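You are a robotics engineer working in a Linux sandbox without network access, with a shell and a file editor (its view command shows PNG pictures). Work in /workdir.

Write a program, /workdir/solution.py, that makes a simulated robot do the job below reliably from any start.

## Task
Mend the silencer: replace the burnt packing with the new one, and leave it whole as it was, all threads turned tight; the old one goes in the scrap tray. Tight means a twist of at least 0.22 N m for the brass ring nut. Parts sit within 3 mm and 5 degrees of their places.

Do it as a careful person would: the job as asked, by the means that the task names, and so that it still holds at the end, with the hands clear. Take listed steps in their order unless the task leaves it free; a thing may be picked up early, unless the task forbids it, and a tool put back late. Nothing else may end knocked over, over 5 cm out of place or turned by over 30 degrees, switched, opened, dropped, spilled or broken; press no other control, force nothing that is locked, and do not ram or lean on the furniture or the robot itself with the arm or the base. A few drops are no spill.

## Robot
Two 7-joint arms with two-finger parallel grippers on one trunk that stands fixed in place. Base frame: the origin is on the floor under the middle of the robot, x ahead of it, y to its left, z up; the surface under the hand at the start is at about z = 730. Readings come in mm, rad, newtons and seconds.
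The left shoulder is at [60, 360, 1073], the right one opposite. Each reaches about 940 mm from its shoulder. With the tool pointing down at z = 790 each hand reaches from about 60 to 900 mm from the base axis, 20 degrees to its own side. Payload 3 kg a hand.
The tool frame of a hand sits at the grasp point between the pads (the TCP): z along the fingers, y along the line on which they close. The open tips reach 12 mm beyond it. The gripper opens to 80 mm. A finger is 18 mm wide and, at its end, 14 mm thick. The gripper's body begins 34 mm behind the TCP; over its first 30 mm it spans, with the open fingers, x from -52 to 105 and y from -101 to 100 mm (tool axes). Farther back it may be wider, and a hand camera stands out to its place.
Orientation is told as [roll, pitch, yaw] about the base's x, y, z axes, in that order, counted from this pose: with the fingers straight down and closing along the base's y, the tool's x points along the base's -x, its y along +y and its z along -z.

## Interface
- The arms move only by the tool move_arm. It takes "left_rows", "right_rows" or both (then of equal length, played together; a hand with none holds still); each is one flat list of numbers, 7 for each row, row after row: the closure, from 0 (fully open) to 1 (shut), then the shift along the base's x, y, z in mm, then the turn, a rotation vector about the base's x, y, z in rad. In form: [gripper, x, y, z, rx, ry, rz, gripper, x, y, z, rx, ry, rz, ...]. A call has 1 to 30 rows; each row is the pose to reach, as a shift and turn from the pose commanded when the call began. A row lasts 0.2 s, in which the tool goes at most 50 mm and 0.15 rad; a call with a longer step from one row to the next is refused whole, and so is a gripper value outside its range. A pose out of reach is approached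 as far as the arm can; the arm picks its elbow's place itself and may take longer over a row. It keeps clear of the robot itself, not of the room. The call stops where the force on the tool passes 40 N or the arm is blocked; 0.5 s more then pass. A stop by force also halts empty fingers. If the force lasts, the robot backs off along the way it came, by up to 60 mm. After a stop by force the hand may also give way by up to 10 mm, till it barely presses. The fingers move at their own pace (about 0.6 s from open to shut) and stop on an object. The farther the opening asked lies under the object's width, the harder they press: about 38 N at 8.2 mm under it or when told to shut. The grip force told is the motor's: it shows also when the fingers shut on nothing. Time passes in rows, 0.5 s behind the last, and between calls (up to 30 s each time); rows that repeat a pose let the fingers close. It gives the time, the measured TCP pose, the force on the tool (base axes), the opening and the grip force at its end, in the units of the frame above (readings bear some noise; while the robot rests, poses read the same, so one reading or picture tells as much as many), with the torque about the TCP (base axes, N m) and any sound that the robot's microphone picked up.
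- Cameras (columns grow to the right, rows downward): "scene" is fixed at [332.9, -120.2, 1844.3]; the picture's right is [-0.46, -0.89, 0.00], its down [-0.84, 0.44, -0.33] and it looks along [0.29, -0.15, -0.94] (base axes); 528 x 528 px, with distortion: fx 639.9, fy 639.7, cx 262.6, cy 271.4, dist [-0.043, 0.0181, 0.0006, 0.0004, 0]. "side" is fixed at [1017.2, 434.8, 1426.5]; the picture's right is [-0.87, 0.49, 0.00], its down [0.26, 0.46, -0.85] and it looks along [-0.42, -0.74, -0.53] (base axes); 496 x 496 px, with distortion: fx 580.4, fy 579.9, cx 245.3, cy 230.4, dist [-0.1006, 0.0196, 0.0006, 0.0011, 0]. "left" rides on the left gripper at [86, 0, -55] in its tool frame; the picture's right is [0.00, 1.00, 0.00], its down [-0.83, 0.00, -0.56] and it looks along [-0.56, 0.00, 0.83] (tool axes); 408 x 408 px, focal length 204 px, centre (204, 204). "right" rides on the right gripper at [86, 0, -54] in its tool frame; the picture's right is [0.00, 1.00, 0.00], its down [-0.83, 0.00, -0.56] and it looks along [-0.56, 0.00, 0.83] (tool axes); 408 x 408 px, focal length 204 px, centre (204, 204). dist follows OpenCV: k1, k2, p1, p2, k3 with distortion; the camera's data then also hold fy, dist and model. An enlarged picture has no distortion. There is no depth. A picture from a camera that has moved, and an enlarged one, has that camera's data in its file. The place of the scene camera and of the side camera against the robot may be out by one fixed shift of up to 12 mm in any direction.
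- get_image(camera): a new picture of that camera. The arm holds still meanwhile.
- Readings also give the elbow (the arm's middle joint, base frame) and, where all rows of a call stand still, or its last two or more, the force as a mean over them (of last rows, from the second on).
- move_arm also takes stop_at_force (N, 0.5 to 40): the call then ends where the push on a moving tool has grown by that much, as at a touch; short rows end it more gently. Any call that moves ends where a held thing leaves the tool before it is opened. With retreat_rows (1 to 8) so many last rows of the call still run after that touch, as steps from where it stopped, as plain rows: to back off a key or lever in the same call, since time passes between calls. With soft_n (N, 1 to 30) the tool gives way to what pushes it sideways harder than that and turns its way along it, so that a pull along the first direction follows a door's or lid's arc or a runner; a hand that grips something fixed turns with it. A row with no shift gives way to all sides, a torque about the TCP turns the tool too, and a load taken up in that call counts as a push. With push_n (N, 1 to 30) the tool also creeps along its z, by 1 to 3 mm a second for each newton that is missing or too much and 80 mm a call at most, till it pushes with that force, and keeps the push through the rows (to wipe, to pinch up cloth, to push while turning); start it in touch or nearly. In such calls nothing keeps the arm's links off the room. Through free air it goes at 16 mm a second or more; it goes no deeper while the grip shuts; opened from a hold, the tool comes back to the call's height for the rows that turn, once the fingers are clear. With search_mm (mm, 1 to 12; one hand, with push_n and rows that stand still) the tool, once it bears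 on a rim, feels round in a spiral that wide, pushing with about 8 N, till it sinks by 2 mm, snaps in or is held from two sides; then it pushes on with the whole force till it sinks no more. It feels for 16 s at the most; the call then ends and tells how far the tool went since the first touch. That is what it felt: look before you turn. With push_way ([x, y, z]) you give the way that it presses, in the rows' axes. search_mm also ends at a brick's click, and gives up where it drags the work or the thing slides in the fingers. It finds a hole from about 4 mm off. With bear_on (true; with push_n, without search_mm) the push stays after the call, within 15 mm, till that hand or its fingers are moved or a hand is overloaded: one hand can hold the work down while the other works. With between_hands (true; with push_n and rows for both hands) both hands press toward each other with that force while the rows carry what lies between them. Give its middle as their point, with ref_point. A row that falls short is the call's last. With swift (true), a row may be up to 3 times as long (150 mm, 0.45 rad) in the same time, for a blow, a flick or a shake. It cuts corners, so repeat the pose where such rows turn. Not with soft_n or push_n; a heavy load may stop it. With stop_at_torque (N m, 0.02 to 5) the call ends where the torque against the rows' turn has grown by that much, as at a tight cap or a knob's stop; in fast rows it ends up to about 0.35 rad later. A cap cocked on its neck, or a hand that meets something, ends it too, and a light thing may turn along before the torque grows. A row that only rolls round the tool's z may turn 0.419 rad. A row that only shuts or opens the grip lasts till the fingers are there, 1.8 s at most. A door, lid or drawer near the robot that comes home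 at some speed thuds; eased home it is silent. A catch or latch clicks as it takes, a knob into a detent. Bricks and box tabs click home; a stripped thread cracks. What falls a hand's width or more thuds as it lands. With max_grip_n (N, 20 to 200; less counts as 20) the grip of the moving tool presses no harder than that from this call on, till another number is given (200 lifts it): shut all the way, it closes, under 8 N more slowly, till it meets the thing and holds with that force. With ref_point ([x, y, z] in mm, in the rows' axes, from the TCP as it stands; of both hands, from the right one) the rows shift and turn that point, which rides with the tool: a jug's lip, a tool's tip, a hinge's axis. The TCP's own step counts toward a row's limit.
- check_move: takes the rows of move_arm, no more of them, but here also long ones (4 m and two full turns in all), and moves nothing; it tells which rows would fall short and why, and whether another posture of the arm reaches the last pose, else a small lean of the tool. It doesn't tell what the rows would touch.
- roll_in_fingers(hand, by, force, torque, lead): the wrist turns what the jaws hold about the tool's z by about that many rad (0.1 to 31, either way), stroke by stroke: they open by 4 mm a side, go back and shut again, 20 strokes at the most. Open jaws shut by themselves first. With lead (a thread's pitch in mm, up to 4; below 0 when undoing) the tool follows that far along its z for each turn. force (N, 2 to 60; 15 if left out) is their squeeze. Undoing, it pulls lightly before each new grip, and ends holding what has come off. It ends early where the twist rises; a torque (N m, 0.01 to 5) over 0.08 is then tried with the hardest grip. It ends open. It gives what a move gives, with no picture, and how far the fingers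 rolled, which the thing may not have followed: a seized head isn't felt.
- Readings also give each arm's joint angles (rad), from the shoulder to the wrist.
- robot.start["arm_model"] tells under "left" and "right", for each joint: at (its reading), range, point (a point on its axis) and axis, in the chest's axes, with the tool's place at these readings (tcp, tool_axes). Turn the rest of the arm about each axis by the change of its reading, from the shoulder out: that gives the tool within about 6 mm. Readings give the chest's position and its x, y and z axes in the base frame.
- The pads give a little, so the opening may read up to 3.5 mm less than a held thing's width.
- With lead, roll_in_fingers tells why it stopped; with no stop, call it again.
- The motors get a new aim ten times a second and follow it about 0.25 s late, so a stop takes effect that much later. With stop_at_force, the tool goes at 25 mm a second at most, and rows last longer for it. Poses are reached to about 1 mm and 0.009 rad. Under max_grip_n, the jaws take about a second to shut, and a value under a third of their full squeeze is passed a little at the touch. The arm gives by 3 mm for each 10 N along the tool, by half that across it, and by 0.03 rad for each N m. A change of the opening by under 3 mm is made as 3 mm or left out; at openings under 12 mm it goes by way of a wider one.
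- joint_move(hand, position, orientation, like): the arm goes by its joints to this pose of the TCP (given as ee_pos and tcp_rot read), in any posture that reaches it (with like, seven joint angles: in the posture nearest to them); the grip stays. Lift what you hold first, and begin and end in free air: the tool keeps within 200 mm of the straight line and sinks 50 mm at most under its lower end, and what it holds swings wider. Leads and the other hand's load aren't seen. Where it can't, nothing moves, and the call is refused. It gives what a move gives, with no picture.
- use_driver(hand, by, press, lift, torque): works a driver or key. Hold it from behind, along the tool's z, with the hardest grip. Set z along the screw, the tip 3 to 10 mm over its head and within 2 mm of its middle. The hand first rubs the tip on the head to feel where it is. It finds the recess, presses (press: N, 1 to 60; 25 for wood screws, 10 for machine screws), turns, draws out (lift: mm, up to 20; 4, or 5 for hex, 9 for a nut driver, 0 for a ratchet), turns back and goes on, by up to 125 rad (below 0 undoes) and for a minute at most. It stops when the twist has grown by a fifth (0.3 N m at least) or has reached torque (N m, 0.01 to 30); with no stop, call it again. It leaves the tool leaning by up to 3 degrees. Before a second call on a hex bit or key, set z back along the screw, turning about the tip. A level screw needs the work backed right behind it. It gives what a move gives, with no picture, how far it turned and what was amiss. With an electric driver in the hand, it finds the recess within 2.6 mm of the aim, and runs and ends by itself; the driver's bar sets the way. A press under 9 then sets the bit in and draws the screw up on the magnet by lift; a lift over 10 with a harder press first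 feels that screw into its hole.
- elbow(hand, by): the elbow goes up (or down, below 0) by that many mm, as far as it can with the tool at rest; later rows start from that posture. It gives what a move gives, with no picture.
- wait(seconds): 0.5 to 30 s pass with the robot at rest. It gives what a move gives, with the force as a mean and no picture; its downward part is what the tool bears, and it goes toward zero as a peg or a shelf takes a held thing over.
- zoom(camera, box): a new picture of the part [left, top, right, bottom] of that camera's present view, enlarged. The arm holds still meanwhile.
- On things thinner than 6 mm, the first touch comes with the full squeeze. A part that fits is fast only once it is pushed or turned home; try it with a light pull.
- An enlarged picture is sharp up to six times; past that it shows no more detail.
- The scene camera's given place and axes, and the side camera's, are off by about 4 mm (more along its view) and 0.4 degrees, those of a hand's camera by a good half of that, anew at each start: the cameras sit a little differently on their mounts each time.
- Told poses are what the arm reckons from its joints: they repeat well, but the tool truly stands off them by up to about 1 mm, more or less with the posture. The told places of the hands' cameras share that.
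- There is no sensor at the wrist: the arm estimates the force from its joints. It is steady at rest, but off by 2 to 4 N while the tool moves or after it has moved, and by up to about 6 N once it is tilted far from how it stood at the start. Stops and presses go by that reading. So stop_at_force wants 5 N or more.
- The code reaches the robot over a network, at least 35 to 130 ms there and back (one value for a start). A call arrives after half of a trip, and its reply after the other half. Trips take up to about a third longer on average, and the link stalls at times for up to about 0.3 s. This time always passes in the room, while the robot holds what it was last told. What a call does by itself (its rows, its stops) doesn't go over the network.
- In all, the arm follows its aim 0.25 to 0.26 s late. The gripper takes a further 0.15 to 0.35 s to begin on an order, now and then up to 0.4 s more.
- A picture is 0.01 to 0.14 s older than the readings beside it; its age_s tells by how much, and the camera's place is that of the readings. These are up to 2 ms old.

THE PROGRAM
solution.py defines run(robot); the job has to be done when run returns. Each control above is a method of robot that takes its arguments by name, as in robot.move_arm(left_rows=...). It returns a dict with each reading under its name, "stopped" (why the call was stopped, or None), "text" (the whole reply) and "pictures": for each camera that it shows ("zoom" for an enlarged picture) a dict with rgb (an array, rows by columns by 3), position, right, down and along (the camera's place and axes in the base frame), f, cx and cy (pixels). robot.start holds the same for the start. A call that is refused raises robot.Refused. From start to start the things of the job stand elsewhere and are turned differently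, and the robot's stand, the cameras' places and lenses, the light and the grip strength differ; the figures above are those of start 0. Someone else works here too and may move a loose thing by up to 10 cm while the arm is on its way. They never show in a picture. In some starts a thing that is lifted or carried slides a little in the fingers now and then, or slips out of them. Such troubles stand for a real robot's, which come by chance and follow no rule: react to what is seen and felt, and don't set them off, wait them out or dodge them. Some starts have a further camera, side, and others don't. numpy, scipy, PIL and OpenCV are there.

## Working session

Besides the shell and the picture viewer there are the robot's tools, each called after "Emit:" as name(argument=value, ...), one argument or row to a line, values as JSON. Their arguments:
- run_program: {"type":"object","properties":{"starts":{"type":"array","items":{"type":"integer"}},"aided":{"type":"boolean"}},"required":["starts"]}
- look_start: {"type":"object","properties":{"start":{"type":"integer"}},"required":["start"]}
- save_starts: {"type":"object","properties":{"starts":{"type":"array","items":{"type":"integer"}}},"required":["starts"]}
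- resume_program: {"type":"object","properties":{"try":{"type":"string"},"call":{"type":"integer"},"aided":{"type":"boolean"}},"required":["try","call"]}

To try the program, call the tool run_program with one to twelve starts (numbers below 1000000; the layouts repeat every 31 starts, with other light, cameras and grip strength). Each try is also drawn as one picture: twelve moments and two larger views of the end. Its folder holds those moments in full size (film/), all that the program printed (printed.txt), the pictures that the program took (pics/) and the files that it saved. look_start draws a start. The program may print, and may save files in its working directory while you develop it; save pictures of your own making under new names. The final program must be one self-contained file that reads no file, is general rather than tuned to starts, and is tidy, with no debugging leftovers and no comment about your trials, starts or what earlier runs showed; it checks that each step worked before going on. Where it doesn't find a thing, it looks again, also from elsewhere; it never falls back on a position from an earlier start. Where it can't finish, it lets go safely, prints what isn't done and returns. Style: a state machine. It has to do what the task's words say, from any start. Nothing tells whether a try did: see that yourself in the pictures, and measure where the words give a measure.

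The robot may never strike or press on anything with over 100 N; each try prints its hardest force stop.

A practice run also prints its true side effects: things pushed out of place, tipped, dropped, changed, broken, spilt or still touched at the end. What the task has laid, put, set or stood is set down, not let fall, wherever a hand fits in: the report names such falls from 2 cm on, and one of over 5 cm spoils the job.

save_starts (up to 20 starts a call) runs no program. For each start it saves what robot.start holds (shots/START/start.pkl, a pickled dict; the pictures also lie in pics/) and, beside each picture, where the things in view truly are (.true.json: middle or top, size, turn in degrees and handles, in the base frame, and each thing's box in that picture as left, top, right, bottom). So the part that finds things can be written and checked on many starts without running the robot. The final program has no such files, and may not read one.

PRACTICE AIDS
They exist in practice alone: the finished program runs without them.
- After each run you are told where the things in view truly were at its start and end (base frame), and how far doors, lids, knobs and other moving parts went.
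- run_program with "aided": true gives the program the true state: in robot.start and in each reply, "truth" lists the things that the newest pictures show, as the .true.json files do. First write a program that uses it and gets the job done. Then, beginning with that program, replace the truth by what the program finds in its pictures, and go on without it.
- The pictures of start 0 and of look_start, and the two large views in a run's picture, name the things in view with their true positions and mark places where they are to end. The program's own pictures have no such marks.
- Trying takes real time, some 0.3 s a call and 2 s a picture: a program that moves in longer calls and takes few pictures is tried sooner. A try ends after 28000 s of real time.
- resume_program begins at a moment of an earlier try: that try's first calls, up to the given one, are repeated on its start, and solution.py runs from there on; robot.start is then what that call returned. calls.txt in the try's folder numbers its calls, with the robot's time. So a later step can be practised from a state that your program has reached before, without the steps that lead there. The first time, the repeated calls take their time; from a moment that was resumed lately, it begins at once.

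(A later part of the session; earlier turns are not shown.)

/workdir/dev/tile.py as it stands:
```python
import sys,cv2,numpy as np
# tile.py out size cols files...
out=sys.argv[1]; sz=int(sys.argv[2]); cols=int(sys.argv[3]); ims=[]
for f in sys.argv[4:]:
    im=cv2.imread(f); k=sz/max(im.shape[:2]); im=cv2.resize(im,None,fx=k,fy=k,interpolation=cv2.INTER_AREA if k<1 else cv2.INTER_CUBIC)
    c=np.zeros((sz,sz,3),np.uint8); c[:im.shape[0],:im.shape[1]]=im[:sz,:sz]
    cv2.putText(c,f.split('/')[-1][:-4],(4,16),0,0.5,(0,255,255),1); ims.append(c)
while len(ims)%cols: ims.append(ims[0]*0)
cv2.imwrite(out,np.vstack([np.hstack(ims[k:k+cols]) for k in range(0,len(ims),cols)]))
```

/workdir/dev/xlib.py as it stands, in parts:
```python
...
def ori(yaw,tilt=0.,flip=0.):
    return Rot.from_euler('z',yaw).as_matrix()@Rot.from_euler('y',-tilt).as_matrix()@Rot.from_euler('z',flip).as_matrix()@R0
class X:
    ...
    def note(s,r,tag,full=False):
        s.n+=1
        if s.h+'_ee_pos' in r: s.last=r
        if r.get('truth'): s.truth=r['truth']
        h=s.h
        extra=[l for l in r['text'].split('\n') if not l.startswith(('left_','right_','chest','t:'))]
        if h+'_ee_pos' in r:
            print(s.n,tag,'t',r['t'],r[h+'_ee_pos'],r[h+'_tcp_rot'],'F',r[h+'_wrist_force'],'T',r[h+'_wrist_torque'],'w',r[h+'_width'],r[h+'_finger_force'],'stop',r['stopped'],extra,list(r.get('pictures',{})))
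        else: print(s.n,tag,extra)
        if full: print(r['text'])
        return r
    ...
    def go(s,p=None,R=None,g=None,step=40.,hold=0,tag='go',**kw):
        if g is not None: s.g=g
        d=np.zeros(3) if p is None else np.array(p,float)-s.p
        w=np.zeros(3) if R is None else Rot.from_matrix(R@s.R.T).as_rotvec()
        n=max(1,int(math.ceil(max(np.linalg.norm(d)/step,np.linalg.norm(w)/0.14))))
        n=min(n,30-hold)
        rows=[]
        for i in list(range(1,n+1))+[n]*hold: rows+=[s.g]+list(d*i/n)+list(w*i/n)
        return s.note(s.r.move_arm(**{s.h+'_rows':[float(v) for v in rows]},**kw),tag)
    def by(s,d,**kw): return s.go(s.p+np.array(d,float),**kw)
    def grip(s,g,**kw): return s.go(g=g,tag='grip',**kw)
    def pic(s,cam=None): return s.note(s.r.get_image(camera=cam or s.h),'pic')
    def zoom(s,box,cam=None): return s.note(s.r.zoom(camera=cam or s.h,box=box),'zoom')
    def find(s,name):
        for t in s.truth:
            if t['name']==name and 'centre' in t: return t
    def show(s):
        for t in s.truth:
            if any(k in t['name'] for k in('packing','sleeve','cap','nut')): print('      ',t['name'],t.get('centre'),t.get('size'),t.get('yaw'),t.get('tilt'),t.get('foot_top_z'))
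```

View /workdir/dev/t.png

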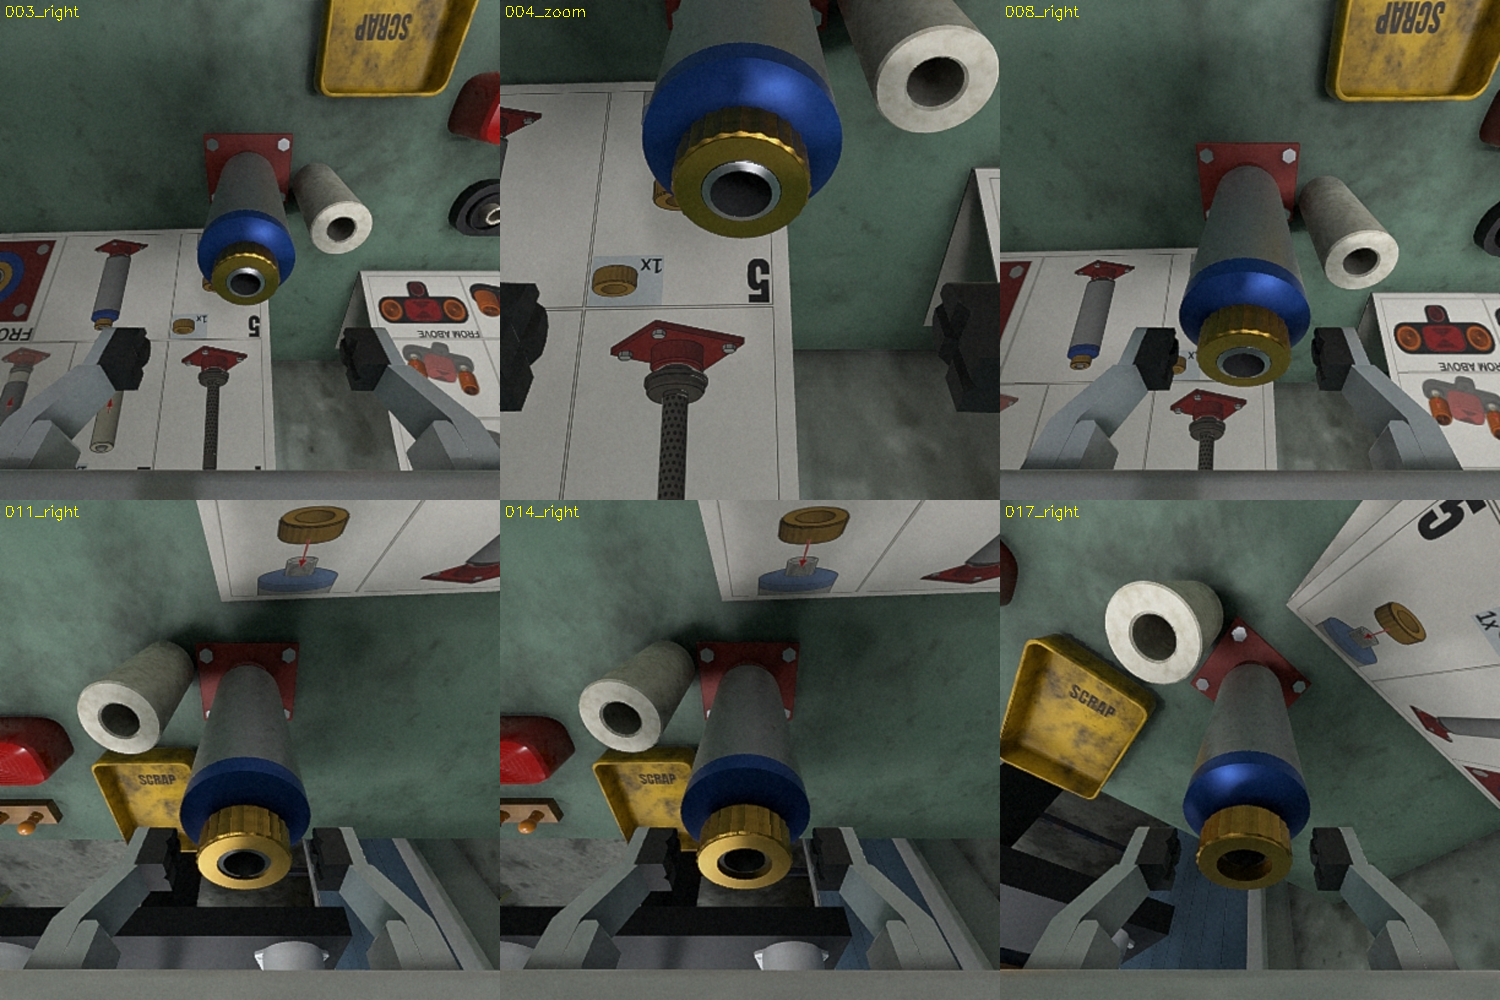

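```bash
cd /workdir; cat runs/004_start0/calls.txt; cat > dev/e2.py <<'E'
def run(robot):
    x=X(robot,'right')
    for i in range(4):
        r=x.note(robot.roll_in_fingers(hand='right',by=-30,force=20,lead=-1.5),'roll')
        x.pic(); x.show()
        if r['right_width']<40: break
E
cat dev/xlib.py dev/e2.py > solution.py
```

```text
1 2.0 s move_arm
2 3.0 s move_arm
3 3.1 s get_image
4 3.2 s zoom
5 4.4 s move_arm
6 5.2 s move_arm
7 5.3 s get_image
8 31.2 s roll_in_fingers
9 31.3 s get_image
10 65.4 s roll_in_fingers
11 65.5 s get_image
12 128.7 s roll_in_fingers
13 128.8 s get_image
```

Emit:
resume_program(
  try="004_start0",
  call=12,
  aided=true,
)

```text
start 0: the program ran to its end; ended at 174 s after 2 calls; force stops 0; side effects: sil nut is still touched; picture: runs/005_start0/film.png
truly, at the start (base frame, mm): new packing middle [776.0, -177.0, 786.0], turned -21.0 degrees; silencer sleeve middle [760.0, -255.0, 832.0], turned -90.0 degrees; blue end cap middle [760.0, -255.0, 900.0], turned -90.0 degrees; brass ring nut middle [760.0, -255.0, 918.0], turned -90.0 degrees; scrap tray top [605.0, -138.0, 734.0], turned -90.0 degrees; large white bulb middle [580.0, 133.0, 757.0], turned -90.0 degrees; small orange bulb middle [580.0, 85.0, 754.0], turned -90.0 degrees; small orange bulb middle [580.0, 37.0, 754.0], turned -90.0 degrees; wide red lens middle [695.0, 0.0, 757.0], turned -90.0 degrees; round orange lens middle [605.0, 250.0, 754.0], turned -90.0 degrees; red reflector button middle [660.0, 93.0, 737.0], turned -90.0 degrees; bulb rack middle [580.0, 85.0, 737.0], turned -90.0 degrees; chrome reflector bowl middle [670.0, 165.0, 741.0], turned -90.0 degrees; round orange lens middle [705.0, 250.0, 754.0], turned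 -90.0 degrees; black lamp housing middle [785.0, 115.0, 744.0], turned -90.0 degrees; scrap tray middle [605.0, -138.0, 747.0], turned -90.0 degrees
truly, at the end (base frame, mm): new packing middle [776.0, -177.0, 786.0], turned -21.0 degrees; silencer sleeve middle [760.0, -255.0, 832.0], turned -90.0 degrees; blue end cap middle [760.0, -255.0, 900.0], turned -90.0 degrees; brass ring nut middle [760.0, -255.0, 930.0], turned -29.0 degrees; scrap tray top [605.0, -138.0, 734.0], turned -90.0 degrees; scrap tray middle [605.0, -138.0, 747.0], turned -90.0 degrees; silencer leaflet middle [935.0, -441.0, 863.0], turned -88.0 degrees; wide red lens middle [695.0, 0.0, 757.0], turned -90.0 degrees; large white bulb middle [580.0, 133.0, 757.0], turned -90.0 degrees; small orange bulb middle [580.0, 85.0, 754.0], turned -90.0 degrees; small orange bulb middle [580.0, 37.0, 754.0], turned -90.0 degrees; round orange lens middle [605.0, 250.0, 754.0], turned -90.0 degrees; red reflector button middle [660.0, 93.0, 737.0], turned -90.0 degrees; bulb rack middle [580.0, 85.0, 737.0], turned -90.0 degrees; chrome reflector bowl middle [670.0, 165.0, 741.0], turned -90.0 degrees; round orange lens middle [705.0, 250.0, 754.0], turned -90.0 degrees
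1 roll t 174.3 [760.2, -255.3, 936.1] [-0.015, 0.011, -2.448] F [0.5, -0.3, -2.6] T [0.06, -0.04, -0.08] w 35.3 18.5 stop it has come off its thread and is still held ['fingers rolled: -7.33', 'strokes: 5', 'stopped: it has come off its thread and is still held'] []
2 pic ['taken']
       new packing [776.0, -177.0, 786.0] [50.0, 50.0, 112.0] -21.0 0 [730.0, 842.0]
       silencer sleeve [760.0, -255.0, 832.0] [57.0, 57.0, 130.0] -90.0 0 [767.0, 897.0]
       blue end cap [760.0, -255.0, 900.0] [57.0, 57.0, 22.0] -90.0 0 [889.0, 911.0]
       brass ring nut [760.0, -255.0, 930.0] [36.0, 36.0, 14.0] -29.0 1 [922.0, 937.0]
```

```bash
cd /workdir; cat > dev/e3.py <<'E'
def proj(p,P):
    d=np.array(P,float)-p['position']; z=d@p['along']
    return np.array([p['cx']+p['f']*(d@p['right'])/z,p['cy']+p['f']*(d@p['down'])/z]),z
def zat(x,cam,P,size):
    p=x.r.start['pictures'].get(cam) if cam in('side','scene') else None
    if p is None: p=CAM[cam]
    u,z=proj(p,P); h=size/2*p['f']/z
    return x.zoom([int(u[0]-h),int(u[1]-h),int(u[0]+h),int(u[1]+h)],cam)
CAM={}
def run(robot):
    x=X(robot,'right'); x.g=1
    CAM['side']=dict(position=np.array([1017.2,434.8,1426.5]),right=np.array([-0.871,0.4912,0]),down=np.array([0.2589,0.4591,-0.8498]),along=np.array([-0.4174,-0.7402,-0.5271]),f=580.4,cx=245.3,cy=230.4)
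    c=np.array([760,-255,0.])
    x.by([0,0,25],step=10,max_grip_n=20); x.pic(); x.zoom([136,200,272,336])
    x.go(c+[0,0,980],ori(0)); x.pic(); x.show()
    x.go([600,-330,980],ori(0))
    x.go([600,-330,760],ori(0))
    x.by([0,0,-30],step=5,stop_at_force=6)
    x.grip(0.3); x.by([0,0,40]); x.pic(); x.show()
    x.go([600,-330,980],ori(0),g=0)
    x.go(c+[0,0,980],ori(0)); x.go(c+[0,0,940],ori(0)); x.pic(); x.zoom([136,190,272,326])
    x.go(c+[0,0,903],ori(0),step=10); x.grip(1,max_grip_n=30); x.pic()
    x.by([0,0,12],step=3); x.pic(); x.by([0,0,40],step=10);x.pic(); x.show()
    zat(x,'side',c+[0,0,940],200)
    x.go([660,-420,980],ori(0))
    x.go([660,-420,760],ori(0))
    x.by([0,0,-30],step=5,stop_at_force=6)
    x.grip(0.); x.by([0,0,40]); x.pic(); x.show()
    x.go([660,-420,980],ori(0),g=0)
    x.go(c+[0,0,980],ori(0)); x.go(c+[0,0,940],ori(0)); x.pic(); x.zoom([136,190,272,326])
    x.go(c+[0,0,900],ori(0),step=10);
    zat(x,'side',c+[0,0,920],200)
    x.by([0,0,-20],step=2,stop_at_force=6)
    zat(x,'side',c+[0,0,920],200)
    x.pic(); x.zoom([136,250,272,386])
E
cat dev/xlib.py dev/e3.py > solution.py; cat runs/005_start0/calls.txt
```

```text
1 2.0 s move_arm
2 3.0 s move_arm
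3 3.1 s get_image
4 3.2 s zoom
5 4.4 s move_arm
6 5.2 s move_arm
7 5.3 s get_image
8 31.2 s roll_in_fingers
9 31.3 s get_image
10 65.4 s roll_in_fingers
11 65.5 s get_image
12 128.7 s roll_in_fingers
13 174.3 s roll_in_fingers
14 174.4 s get_image
```

Emit:
resume_program(
  try="005_start0",
  call=13,
  aided=true,
)

```text
start 0: the program ran to its end; ended at 205 s after 41 calls; force stops 0; side effects: none; picture: runs/006_start0/film.png
truly, at the start (base frame, mm): new packing middle [776.0, -177.0, 786.0], turned -21.0 degrees; silencer sleeve middle [760.0, -255.0, 832.0], turned -90.0 degrees; blue end cap middle [760.0, -255.0, 900.0], turned -90.0 degrees; brass ring nut middle [760.0, -255.0, 918.0], turned -90.0 degrees; scrap tray top [605.0, -138.0, 734.0], turned -90.0 degrees; large white bulb middle [580.0, 133.0, 757.0], turned -90.0 degrees; small orange bulb middle [580.0, 85.0, 754.0], turned -90.0 degrees; small orange bulb middle [580.0, 37.0, 754.0], turned -90.0 degrees; wide red lens middle [695.0, 0.0, 757.0], turned -90.0 degrees; round orange lens middle [605.0, 250.0, 754.0], turned -90.0 degrees; red reflector button middle [660.0, 93.0, 737.0], turned -90.0 degrees; bulb rack middle [580.0, 85.0, 737.0], turned -90.0 degrees; chrome reflector bowl middle [670.0, 165.0, 741.0], turned -90.0 degrees; round orange lens middle [705.0, 250.0, 754.0], turned -90.0 degrees; black lamp housing middle [785.0, 115.0, 744.0], turned -90.0 degrees; scrap tray middle [605.0, -138.0, 747.0], turned -90.0 degrees
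truly, at the end (base frame, mm): new packing middle [776.0, -177.0, 786.0], turned -21.0 degrees; silencer sleeve middle [760.0, -255.0, 832.0], turned -90.0 degrees; blue end cap middle [760.0, -255.0, 900.0], turned -90.0 degrees; brass ring nut middle [760.0, -255.0, 924.0], turned 1.0 degrees; scrap tray top [605.0, -138.0, 734.0], turned -90.0 degrees; silencer leaflet middle [935.0, -441.0, 863.0], turned -88.0 degrees; scrap tray middle [605.0, -138.0, 747.0], turned -90.0 degrees; wide red lens middle [695.0, 0.0, 757.0], turned -90.0 degrees; large white bulb middle [580.0, 133.0, 757.0], turned -90.0 degrees; small orange bulb middle [580.0, 85.0, 754.0], turned -90.0 degrees; small orange bulb middle [580.0, 37.0, 754.0], turned -90.0 degrees; round orange lens middle [605.0, 250.0, 754.0], turned -90.0 degrees; red reflector button middle [660.0, 93.0, 737.0], turned -90.0 degrees; bulb rack middle [580.0, 85.0, 737.0], turned -90.0 degrees; chrome reflector bowl middle [670.0, 165.0, 741.0], turned -90.0 degrees; round orange lens middle [705.0, 250.0, 754.0], turned -90.0 degrees
 [0.1, -0.8, -0.6] T [0.01, 0.03, -0.02] w 80.0 0.0 stop None ["right joints allow a turn about the tool's z of: [5.76, 0.0]"] []
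29 go t 198.2 [759.6, -257.9, 999.6] [-0.012, 0.014, -1.939] F [-0.3, 0.0, -1.7] T [-0.07, 0.07, 0.0] w 80.0 0.0 stop None ["right joints allow a turn about the tool's z of: [5.585, 0.0]"] []
30 pic ['taken']
       new packing [776.0, -177.0, 786.0] [50.0, 50.0, 112.0] -21.0 0 [730.0, 842.0]
       silencer sleeve [760.0, -255.0, 832.0] [57.0, 57.0, 130.0] -90.0 0 [767.0, 897.0]
       blue end cap [760.0, -255.0, 900.0] [57.0, 57.0, 22.0] -90.0 0 [889.0, 911.0]
       brass ring nut [760.0, -255.0, 924.0] [36.0, 36.0, 14.0] 1.0 0 [917.0, 931.0]
31 go t 199.1 [759.4, -257.4, 999.4] [-0.012, 0.01, -1.938] F [0.3, 0.1, -1.4] T [0.01, 0.05, -0.03] w 80.0 0.0 stop None ['right hand out of reach, approached as far as the arm can: row 1 (row 1: joint 7 at its end (1 is at the shoulder); short by 14.0 mm and 0.14 rad)', "right joints allow a turn about the tool's z of: [5.585, 0.0]"] []
32 go t 199.9 [759.4, -257.4, 999.3] [-0.012, 0.01, -1.938] F [0.3, 0.1, -1.4] T [0.02, 0.06, -0.03] w 80.0 0.2 stop None ['right hand out of reach, approached as far as the arm can: row 1 (row 1: joint 7 at its end (1 is at the shoulder); short by 1.0 mm and 0.14 rad)', "right joints allow a turn about the tool's z of: [5.585, 0.0]"] []
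33 go t 200.7 [759.4, -257.4, 999.3] [-0.012, 0.01, -1.938] F [0.3, 0.1, -1.4] T [0.01, 0.06, -0.03] w 80.0 0.0 stop None ['right hand out of reach, approached as far as the arm can: row 1 (row 1: joint 7 at its end (1 is at the shoulder); short by 4.0 mm and 0.14 rad)', "right joints allow a turn about the tool's z of: [5.585, 0.0]"] []
34 pic ['taken']
35 zoom ['3.00 times; it has an f, cx and cy of its own']
36 go t 201.8 [759.4, -257.4, 999.3] [-0.012, 0.01, -1.938] F [0.3, 0.1, -1.4] T [0.02, 0.06, -0.02] w 80.0 0.1 stop None ['right hand out of reach, approached as far as the arm can: row 1 (row 1: joint 7 at its end (1 is at the shoulder); short by 7.0 mm and 0.14 rad)', "right joints allow a turn about the tool's z of: [5.585, 0.0]"] []
37 zoom ['3.75 times; it has an f, cx and cy of its own']
38 go t 204.5 [759.6, -256.6, 979.4] [-0.012, 0.01, -1.938] F [1.0, 1.2, -0.4] T [-0.17, 0.14, 0.06] w 80.0 0.0 stop None ["right joints allow a turn about the tool's z of: [5.76, 0.0]"] []
39 zoom ['3.75 times; it has an f, cx and cy of its own']
40 pic ['taken']
41 zoom ['3.00 times; it has an f, cx and cy of its own']
```

```bash
cd /workdir; cut -c1-330 runs/006_start0/printed.txt | head -40
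```

```text
1 go t 175.5 [760.1, -255.0, 961.7] [-0.017, 0.01, -2.449] F [1.1, 1.0, -1.5] T [-0.1, 0.11, -0.07] w 35.3 19.4 stop None ["right joints allow a turn about the tool's z of: [5.934, -0.349]"] []
2 pic ['taken']
3 zoom ['3.00 times; it has an f, cx and cy of its own']
4 go t 177.4 [760.6, -255.5, 965.8] [-0.012, 0.009, -1.937] F [0.6, 0.8, -2.1] T [-0.08, 0.08, 0.02] w 35.3 18.9 stop None ['right hand out of reach, approached as far as the arm can: row 5 (row 5: joint 7 at its end (1 is at the shoulder); short by 1.0 mm and 0.157 rad)', "right joints allow a turn about the tool's z of: [5.76,
5 pic ['taken']
       new packing [776.0, -177.0, 786.0] [50.0, 50.0, 112.0] -21.0 0 [730.0, 842.0]
       silencer sleeve [760.0, -255.0, 832.0] [57.0, 57.0, 130.0] -90.0 0 [767.0, 897.0]
       blue end cap [760.0, -255.0, 900.0] [57.0, 57.0, 22.0] -90.0 0 [889.0, 911.0]
       brass ring nut [760.0, -255.0, 959.0] [36.0, 36.0, 14.0] 0.0 1 [952.0, 966.0]
6 go t 178.3 [760.3, -255.5, 965.5] [-0.012, 0.009, -1.929] F [0.9, -0.4, -1.8] T [0.04, 0.14, -0.05] w 35.3 19.4 stop None ['right hand out of reach, approached as far as the arm can: row 1 (row 1: joint 7 at its end (1 is at the shoulder); short by 13.0 mm and 0.14 rad)', "right joints allow a turn about the tool's z of: [5.76
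7 go t 179.1 [760.3, -255.5, 965.5] [-0.012, 0.009, -1.929] F [0.8, -0.4, -1.8] T [0.04, 0.12, -0.05] w 35.3 18.6 stop None ['right hand out of reach, approached as far as the arm can: row 1 (row 1: joint 7 at its end (1 is at the shoulder); short by 19.0 mm and 0.14 rad)', "right joints allow a turn about the tool's z of: [5.76
8 go t 180.9 [759.9, -255.5, 935.6] [-0.012, 0.009, -1.929] F [1.7, -0.2, -1.8] T [-0.05, 0.09, 0.06] w 35.3 18.8 stop None ["right joints allow a turn about the tool's z of: [5.76, 0.0]"] []
9 grip t 181.9 [760.0, -255.5, 935.7] [-0.012, 0.009, -1.929] F [1.3, 0.3, -1.0] T [-0.04, 0.08, 0.05] w 56.3 0.2 stop None ["right joints allow a turn about the tool's z of: [5.76, 0.0]"] []
10 go t 182.7 [760.3, -256.4, 975.2] [-0.012, 0.014, -1.93] F [1.2, 1.0, -1.7] T [-0.16, 0.14, -0.02] w 56.3 0.2 stop None ["right joints allow a turn about the tool's z of: [5.76, 0.0]"] []
11 pic ['taken']
       new packing [776.0, -177.0, 786.0] [50.0, 50.0, 112.0] -21.0 0 [730.0, 842.0]
       silencer sleeve [760.0, -255.0, 832.0] [57.0, 57.0, 130.0] -90.0 0 [767.0, 897.0]
       blue end cap [760.0, -255.0, 900.0] [57.0, 57.0, 22.0] -90.0 0 [889.0, 911.0]
       brass ring nut [760.0, -255.0, 924.0] [36.0, 36.0, 14.0] 1.0 0 [917.0, 931.0]
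12 go t 184.1 [760.4, -255.9, 975.6] [-0.012, 0.011, -1.929] F [0.3, 0.6, -1.4] T [-0.1, 0.1, -0.07] w 80.0 0.1 stop None ['right hand out of reach, approached as far as the arm can: row 1 (row 1: joint 7 at its end (1 is at the shoulder); short by 12.0 mm and 0.14 rad)', "right joints allow a turn about the tool's z of: [5.76, 
13 go t 184.9 [760.4, -255.9, 975.6] [-0.012, 0.011, -1.929] F [0.3, 0.6, -1.4] T [-0.1, 0.1, -0.08] w 80.0 0.0 stop None ['right hand out of reach, approached as far as the arm can: row 1 (row 1: joint 7 at its end (1 is at the shoulder); short by 0.0 mm and 0.14 rad)', "right joints allow a turn about the tool's z of: [5.76, 0
14 go t 185.7 [760.4, -255.9, 975.6] [-0.012, 0.011, -1.929] F [0.4, 0.5, -1.4] T [-0.1, 0.1, -0.07] w 80.0 0.1 stop None ['right hand out of reach, approached as far as the arm can: row 1 (row 1: joint 7 at its end (1 is at the shoulder); short by 3.0 mm and 0.14 rad)', "right joints allow a turn about the tool's z of: [5.76, 0
15 pic ['taken']
16 zoom ['3.00 times; it has an f, cx and cy of its own']
17 go t 186.7 [760.4, -255.9, 975.6] [-0.012, 0.011, -1.929] F [0.4, 0.6, -1.4] T [-0.11, 0.11, -0.06] w 80.0 0.1 stop None ['right hand out of reach, approached as far as the arm can: row 1 (row 1: joint 7 at its end (1 is at the shoulder); short by 5.0 mm and 0.14 rad)', "right joints allow a turn about the tool's z of: [5.76,
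18 grip t 189.8 [760.4, -255.9, 975.6] [-0.012, 0.011, -1.929] F [0.3, 0.5, -1.5] T [-0.1, 0.11, -0.08] w 0.0 17.6 stop None ["right joints allow a turn about the tool's z of: [5.76, 0.0]"] []
19 pic ['taken']
20 go t 191.3 [760.2, -256.4, 987.2] [-0.012, 0.01, -1.939] F [0.8, 0.9, -2.4] T [-0.1, 0.06, -0.09] w 0.0 17.7 stop None ["right joints allow a turn about the tool's z of: [5.76, 0.0]"] []
21 pic ['taken']
22 go t 192.2 [759.8, -257.2, 989.6] [-0.01, 0.01, -1.939] F [0.8, 0.1, -0.5] T [0.08, 0.08, -0.07] w 0.0 17.3 stop None ['right hand out of reach, approached as far as the arm can: row 1 (row 1: joint 7 at its end (1 is at the shoulder); short by 8.0 mm and 0.0 rad)', "right joints allow a turn about the tool's z of: [5.76, 0.0
23 pic ['taken']
       new packing [776.0, -177.0, 786.0] [50.0, 50.0, 112.0] -21.0 0 [730.0, 842.0]
       silencer sleeve [760.0, -255.0, 832.0] [57.0, 57.0, 130.0] -90.0 0 [767.0, 897.0]
       blue end cap [760.0, -255.0, 900.0] [57.0, 57.0, 22.0] -90.0 0 [889.0, 911.0]
       brass ring nut [760.0, -255.0, 924.0] [36.0, 36.0, 14.0] 1.0 0 [917.0, 931.0]
24 zoom ['3.69 times; it has an f, cx and cy of its own']
25 go t 193.2 [759.7, -257.0, 989.6] [-0.012, 0.01, -1.937] F [0.4, 0.7, -0.5] T [0.01, 0.05, -0.04] w 0.0 17.3 stop None ['right hand out of reach, approached as far as the arm can: row 1 (row 1: joint 7 at its end (1 is at the shoulder); short by 14.0 mm and 0.14 rad)', "right joints allow a turn about the tool's z of: [5.76, 
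26 go t 194.0 [759.7, -257.0, 989.6] [-0.012, 0.01, -1.937] F [0.4, 0.7, -0.5] T [0.01, 0.06, -0.03] w 0.0 17.9 stop None ['right hand out of reach, approached as far as the arm can: row 1 (row 1: joint 7 at its end (1 is at the shoulder); short by 21.0 mm and 0.14 rad)', "right joints allow a turn about the tool's z of: [5.76, 
27 go t 195.8 [760.2, -256.9, 959.8] [-0.01, 0.009, -1.937] F [0.1, -0.7, -0.6] T [0.0, 0.03, -0.02] w 0.0 17.6 stop None ["right joints allow a turn about the tool's z of: [5.76, 0.0]"] []
28 grip t 197.4 [760.2, -256.9, 959.6] [-0.01, 0.01, -1.937] F [0.1, -0.8, -0.6] T [0.01, 0.03, -0.02] w 80.0 0.0 stop None ["right joints allow a turn about the tool's z of: [5.76, 0.0]"] []
```

```bash
cd /workdir; python3 - <<'E'
s=open('dev/xlib.py').read()
s=s.replace("""        n=max(1,int(math.ceil(max(np""","""        if np.linalg.norm(w)>1.2:
            sg=-1 if s.h=='right' else 1
            q=s.last[s.h+'_joint angles'][6]+sg*w[2]
            if not -3.6<q<2.0: w=w-2*np.pi*w/np.linalg.norm(w)
        n=max(1,int(math.ceil(max(np""")
s=s.replace("""        n=min(n,30-hold)
""","""        if n>30-hold:
            s.go(s.p+d/2,Rot.from_rotvec(w/2).as_matrix()@s.R,step=step,**kw); return s.go(p,R,step=step,hold=hold,tag=tag,**kw)
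""")
s=s.replace("extra=[l for l in r['text'].split('\\n') if not l.startswith(('left_','right_','chest','t:'))]","extra=[l[:200] for l in r['text'].split('\\n') if not l.startswith(('left_','right_','chest','t:',h+' joints allow','stopped:'))]")
s=s.replace("""    def pic(s,cam=None): return s.note(s.r.get_image(camera=cam or s.h),'pic')""","""    def pic(s,cam=None):
        r=s.r.get_image(camera=cam or s.h); s.truth=r.get('truth'); s.n+=1; return r""")
s=s.replace("""    def zoom(s,box,cam=None): return s.note(s.r.zoom(camera=cam or s.h,box=box),'zoom')""","""    def zoom(s,box,cam=None):
        s.n+=1; return s.r.zoom(camera=cam or s.h,box=box)""")
s=s.replace("""        for t in s.truth:
            if any(k in t['name'] for k in('packing','sleeve','cap','nut')): print('      ',t['name'],t.get('centre'),t.get('size'),t.get('yaw'),t.get('tilt'),t.get('foot_top_z'))""","""        print('      ',' | '.join(f"{t['name']} {t.get('centre')} t{t.get('tilt')} {t.get('foot_top_z')}" for t in s.truth if any(k in t['name'] for k in('packing','sleeve','cap','nut'))))""")
open('dev/xlib.py','w').write(s)
E
cat dev/xlib.py dev/e3.py > solution.py
```

```text
(no output)
```

Emit:
resume_program(
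  try="005_start0",
  call=13,
  aided=true,
)

```text
start 0: the program ran to its end; ended at 218 s after 41 calls; force stops 1, the hardest at 41 N; side effects: none; picture: runs/007_start0/film.png
truly, at the start (base frame, mm): new packing middle [776.0, -177.0, 786.0], turned -21.0 degrees; silencer sleeve middle [760.0, -255.0, 832.0], turned -90.0 degrees; blue end cap middle [760.0, -255.0, 900.0], turned -90.0 degrees; brass ring nut middle [760.0, -255.0, 918.0], turned -90.0 degrees; scrap tray top [605.0, -138.0, 734.0], turned -90.0 degrees; large white bulb middle [580.0, 133.0, 757.0], turned -90.0 degrees; small orange bulb middle [580.0, 85.0, 754.0], turned -90.0 degrees; small orange bulb middle [580.0, 37.0, 754.0], turned -90.0 degrees; wide red lens middle [695.0, 0.0, 757.0], turned -90.0 degrees; round orange lens middle [605.0, 250.0, 754.0], turned -90.0 degrees; red reflector button middle [660.0, 93.0, 737.0], turned -90.0 degrees; bulb rack middle [580.0, 85.0, 737.0], turned -90.0 degrees; chrome reflector bowl middle [670.0, 165.0, 741.0], turned -90.0 degrees; round orange lens middle [705.0, 250.0, 754.0], turned -90.0 degrees; black lamp housing middle [785.0, 115.0, 744.0], turned -90.0 degrees; scrap tray middle [605.0, -138.0, 747.0], turned -90.0 degrees
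truly, at the end (base frame, mm): new packing middle [776.0, -177.0, 786.0], turned -21.0 degrees; silencer sleeve middle [760.0, -255.0, 832.0], turned -82.0 degrees; blue end cap middle [667.0, -417.0, 741.0], turned -99.0 degrees; brass ring nut middle [600.0, -330.0, 737.0], turned 111.0 degrees; burnt packing middle [760.0, -254.0, 831.0], turned -88.0 degrees; scrap tray top [605.0, -138.0, 734.0], turned -90.0 degrees; scrap tray middle [605.0, -138.0, 747.0], turned -90.0 degrees; silencer leaflet middle [935.0, -441.0, 863.0], turned -88.0 degrees; wide red lens middle [695.0, 0.0, 757.0], turned -90.0 degrees; small orange bulb middle [580.0, 37.0, 754.0], turned -90.0 degrees; large white bulb middle [580.0, 133.0, 757.0], turned -90.0 degrees; small orange bulb middle [580.0, 85.0, 754.0], turned -90.0 degrees; red reflector button middle [660.0, 93.0, 737.0], turned -90.0 degrees; round orange lens middle [605.0, 250.0, 754.0], turned -90.0 degrees; bulb rack middle [580.0, 85.0, 737.0], turned -90.0 degrees; chrome reflector bowl middle [670.0, 165.0, 741.0], turned -90.0 degrees
eadings are from after the stop); the commanded pose is now the measured one'] []
26 go t 204.3 [661.0, -416.3, 757.8] [0.002, 0.005, 0.003] F [0.6, 0.6, -1.4] T [-0.11, 0.04, -0.03] w 55.5 30.0 stop None ['stops so far: 1, the hardest at 41 N'] []
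27 go t 205.6 [661.0, -416.4, 751.6] [0.0, 0.009, 0.003] F [1.4, 0.1, -1.0] T [-0.04, 0.12, -0.01] w 55.5 29.8 stop stopped in row 3 (right hand): the force on the tool changed by as much as was asked; the commanded pose now lies on the row's line, as far along as the tool got ['stops so far: 1, the hardest at 41 N', "stopped in row 3 (right hand): the force on the tool changed by as much as was asked; the commanded pose now lies on the row's line, as far along as the tool got"] []
28 grip t 206.8 [661.1, -416.4, 751.8] [0.0, 0.009, 0.003] F [1.3, -0.3, 0.0] T [0.01, 0.13, -0.01] w 79.5 0.0 stop None ['stops so far: 1, the hardest at 41 N'] []
29 go t 207.6 [660.4, -416.5, 791.1] [0.0, 0.009, 0.003] F [0.4, -0.6, -1.5] T [0.08, 0.03, -0.05] w 79.5 0.1 stop None ['stops so far: 1, the hardest at 41 N'] []
       new packing [776.0, -177.0, 786.0] t0 [730.0, 842.0] | silencer sleeve [760.0, -255.0, 832.0] t0 [767.0, 897.0] | blue end cap [667.0, -417.0, 741.0] t0 [730.0, 752.0] | brass ring nut [600.0, -330.0, 737.0] t0 [730.0, 744.0] | burnt packing [760.0, -254.0, 831.0] t0 [775.0, 887.0]
31 go t 209.3 [659.9, -420.1, 980.8] [0.0, 0.003, 0.002] F [0.5, 0.7, 0.1] T [-0.07, 0.02, 0.0] w 79.5 0.1 stop None ['stops so far: 1, the hardest at 41 N'] []
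32 go t 211.7 [760.6, -256.2, 979.9] [0.003, -0.007, -0.002] F [0.1, 1.2, -0.5] T [-0.16, 0.07, 0.04] w 79.5 0.1 stop None ['stops so far: 1, the hardest at 41 N'] []
33 go t 213.2 [759.9, -253.8, 940.9] [0.0, 0.005, -0.002] F [1.4, 0.1, 0.2] T [-0.09, 0.07, 0.03] w 79.5 0.2 stop None ['stops so far: 1, the hardest at 41 N'] []
36 go t 215.1 [760.6, -254.9, 899.5] [-0.005, -0.002, -0.002] F [1.1, 0.6, 0.6] T [-0.02, 0.08, 0.01] w 79.5 0.0 stop None ['stops so far: 1, the hardest at 41 N'] []
38 go t 217.2 [760.5, -254.7, 891.8] [-0.002, -0.006, -0.002] F [0.8, 0.0, -0.1] T [0.02, 0.1, 0.1] w 79.5 0.0 stop stopped in row 7 (right hand): the force on the tool changed by as much as was asked; the commanded pose now lies on the row's line, as far along as the tool got ['stops so far: 1, the hardest at 41 N', "stopped in row 7 (right hand): the force on the tool changed by as much as was asked; the commanded pose now lies on the row's line, as far along as the tool got"] []
```

```bash
cd /workdir; cut -c1-300 runs/007_start0/printed.txt | head -26; python3 dev/tile.py dev/t.png 480 4 $(ls runs/007_start0/pics/*.png | tail -n 16)
```

```text
1 go t 175.5 [760.1, -255.0, 961.7] [-0.017, 0.01, -2.449] F [1.1, 1.0, -1.5] T [-0.1, 0.11, -0.07] w 35.3 19.4 stop None [] []
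4 go t 181.9 [759.6, -255.7, 980.7] [0.002, -0.002, 0.009] F [0.6, 0.9, -1.3] T [-0.13, 0.0, -0.06] w 35.3 18.6 stop None [] []
       new packing [776.0, -177.0, 786.0] t0 [730.0, 842.0] | silencer sleeve [760.0, -255.0, 832.0] t0 [767.0, 897.0] | blue end cap [760.0, -255.0, 900.0] t0 [889.0, 911.0] | brass ring nut [760.0, -255.0, 974.0] t0 [966.0, 981.0]
6 go t 184.4 [601.2, -329.4, 978.8] [0.0, 0.005, -0.009] F [0.3, 0.6, -2.0] T [-0.06, 0.04, 0.07] w 35.3 19.2 stop None [] []
7 go t 186.2 [599.5, -329.4, 760.3] [-0.003, 0.0, 0.0] F [0.3, 0.7, -0.1] T [-0.08, -0.05, 0.01] w 35.3 18.6 stop None [] []
8 go t 187.8 [600.7, -330.0, 743.7] [-0.003, 0.0, 0.0] F [0.6, -0.6, -0.5] T [-0.03, 0.09, 0.05] w 35.3 18.6 stop stopped in row 5 (right hand): the force on the tool changed by as much as was asked; the commanded pose now lies on the row's line, as far along as the tool got ["stopped in row 5 (righ
9 grip t 189.6 [599.1, -330.4, 743.6] [-0.003, 0.0, 0.0] F [0.5, 1.1, -0.3] T [-0.14, 0.11, -0.02] w 56.3 0.0 stop None [] []
10 go t 190.6 [598.7, -330.4, 784.2] [-0.003, -0.002, 0.0] F [1.2, 0.0, -1.0] T [0.0, 0.11, -0.04] w 56.3 0.1 stop None [] []
       new packing [776.0, -177.0, 786.0] t0 [730.0, 842.0] | silencer sleeve [760.0, -255.0, 832.0] t0 [767.0, 897.0] | blue end cap [760.0, -255.0, 900.0] t0 [889.0, 911.0] | brass ring nut [600.0, -330.0, 737.0] t0 [730.0, 744.0]
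12 go t 192.3 [600.1, -329.6, 979.4] [-0.003, 0.0, 0.0] F [0.3, 0.9, -0.9] T [-0.02, 0.03, 0.07] w 80.0 0.1 stop None [] []
13 go t 193.9 [760.2, -255.6, 981.1] [-0.002, 0.004, 0.0] F [0.3, 0.6, -1.4] T [-0.08, 0.01, -0.09] w 80.0 0.1 stop None [] []
14 go t 194.9 [760.8, -254.6, 938.9] [0.005, -0.002, 0.0] F [-0.5, 0.3, -1.0] T [-0.13, -0.16, -0.08] w 80.0 0.1 stop None [] []
17 go t 196.5 [759.8, -255.3, 903.1] [0.005, -0.002, 0.0] F [0.8, 0.6, -0.7] T [-0.11, 0.07, 0.1] w 80.0 0.1 stop None [] []
18 grip t 198.1 [759.4, -255.2, 903.5] [0.003, -0.002, 0.0] F [0.0, 0.8, -0.4] T [-0.19, -0.02, 0.01] w 56.9 30.1 stop None [] []
20 go t 199.6 [759.1, -255.3, 915.7] [0.005, -0.003, 0.0] F [0.8, 1.5, -3.1] T [-0.16, 0.14, -0.04] w 56.9 30.0 stop None [] []
22 go t 201.1 [759.3, -254.9, 955.1] [0.005, -0.002, 0.0] F [0.3, 1.2, -3.6] T [-0.24, 0.03, -0.06] w 56.9 29.3 stop None [] []
       new packing [776.0, -177.0, 786.0] t0 [730.0, 842.0] | silencer sleeve [760.0, -255.0, 883.0] t0 [818.0, 949.0] | blue end cap [760.0, -255.0, 952.0] t0 [940.0, 963.0] | brass ring nut [600.0, -330.0, 737.0] t0 [730.0, 744.0] | burnt packing [760.0, -255.0, 831.0] t0 [775.0, 887.0]
25 go t 202.3 [744.7, -267.5, 963.7] [0.023, -0.023, 0.012] F [0.6, -1.1, 0.6] T [0.03, 0.05, 0.04] w 55.5 24.8 stop stopped in row 3 (right hand): the force on the tool passed its limit at 41 N (the readings are from after the stop); the commanded pose is now the measured one ['stops so far: 1, the
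26 go t 204.3 [661.0, -416.3, 757.8] [0.002, 0.005, 0.003] F [0.6, 0.6, -1.4] T [-0.11, 0.04, -0.03] w 55.5 30.0 stop None ['stops so far: 1, the hardest at 41 N'] []
27 go t 205.6 [661.0, -416.4, 751.6] [0.0, 0.009, 0.003] F [1.4, 0.1, -1.0] T [-0.04, 0.12, -0.01] w 55.5 29.8 stop stopped in row 3 (right hand): the force on the tool changed by as much as was asked; the commanded pose now lies on the row's line, as far along as the tool got ['stops so far: 1, the
28 grip t 206.8 [661.1, -416.4, 751.8] [0.0, 0.009, 0.003] F [1.3, -0.3, 0.0] T [0.01, 0.13, -0.01] w 79.5 0.0 stop None ['stops so far: 1, the hardest at 41 N'] []
29 go t 207.6 [660.4, -416.5, 791.1] [0.0, 0.009, 0.003] F [0.4, -0.6, -1.5] T [0.08, 0.03, -0.05] w 79.5 0.1 stop None ['stops so far: 1, the hardest at 41 N'] []
       new packing [776.0, -177.0, 786.0] t0 [730.0, 842.0] | silencer sleeve [760.0, -255.0, 832.0] t0 [767.0, 897.0] | blue end cap [667.0, -417.0, 741.0] t0 [730.0, 752.0] | brass ring nut [600.0, -330.0, 737.0] t0 [730.0, 744.0] | burnt packing [760.0, -254.0, 831.0] t0 [775.0, 887.0]
31 go t 209.3 [659.9, -420.1, 980.8] [0.0, 0.003, 0.002] F [0.5, 0.7, 0.1] T [-0.07, 0.02, 0.0] w 79.5 0.1 stop None ['stops so far: 1, the hardest at 41 N'] []
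32 go t 211.7 [760.6, -256.2, 979.9] [0.003, -0.007, -0.002] F [0.1, 1.2, -0.5] T [-0.16, 0.07, 0.04] w 79.5 0.1 stop None ['stops so far: 1, the hardest at 41 N'] []
33 go t 213.2 [759.9, -253.8, 940.9] [0.0, 0.005, -0.002] F [1.4, 0.1, 0.2] T [-0.09, 0.07, 0.03] w 79.5 0.2 stop None ['stops so far: 1, the hardest at 41 N'] []
```

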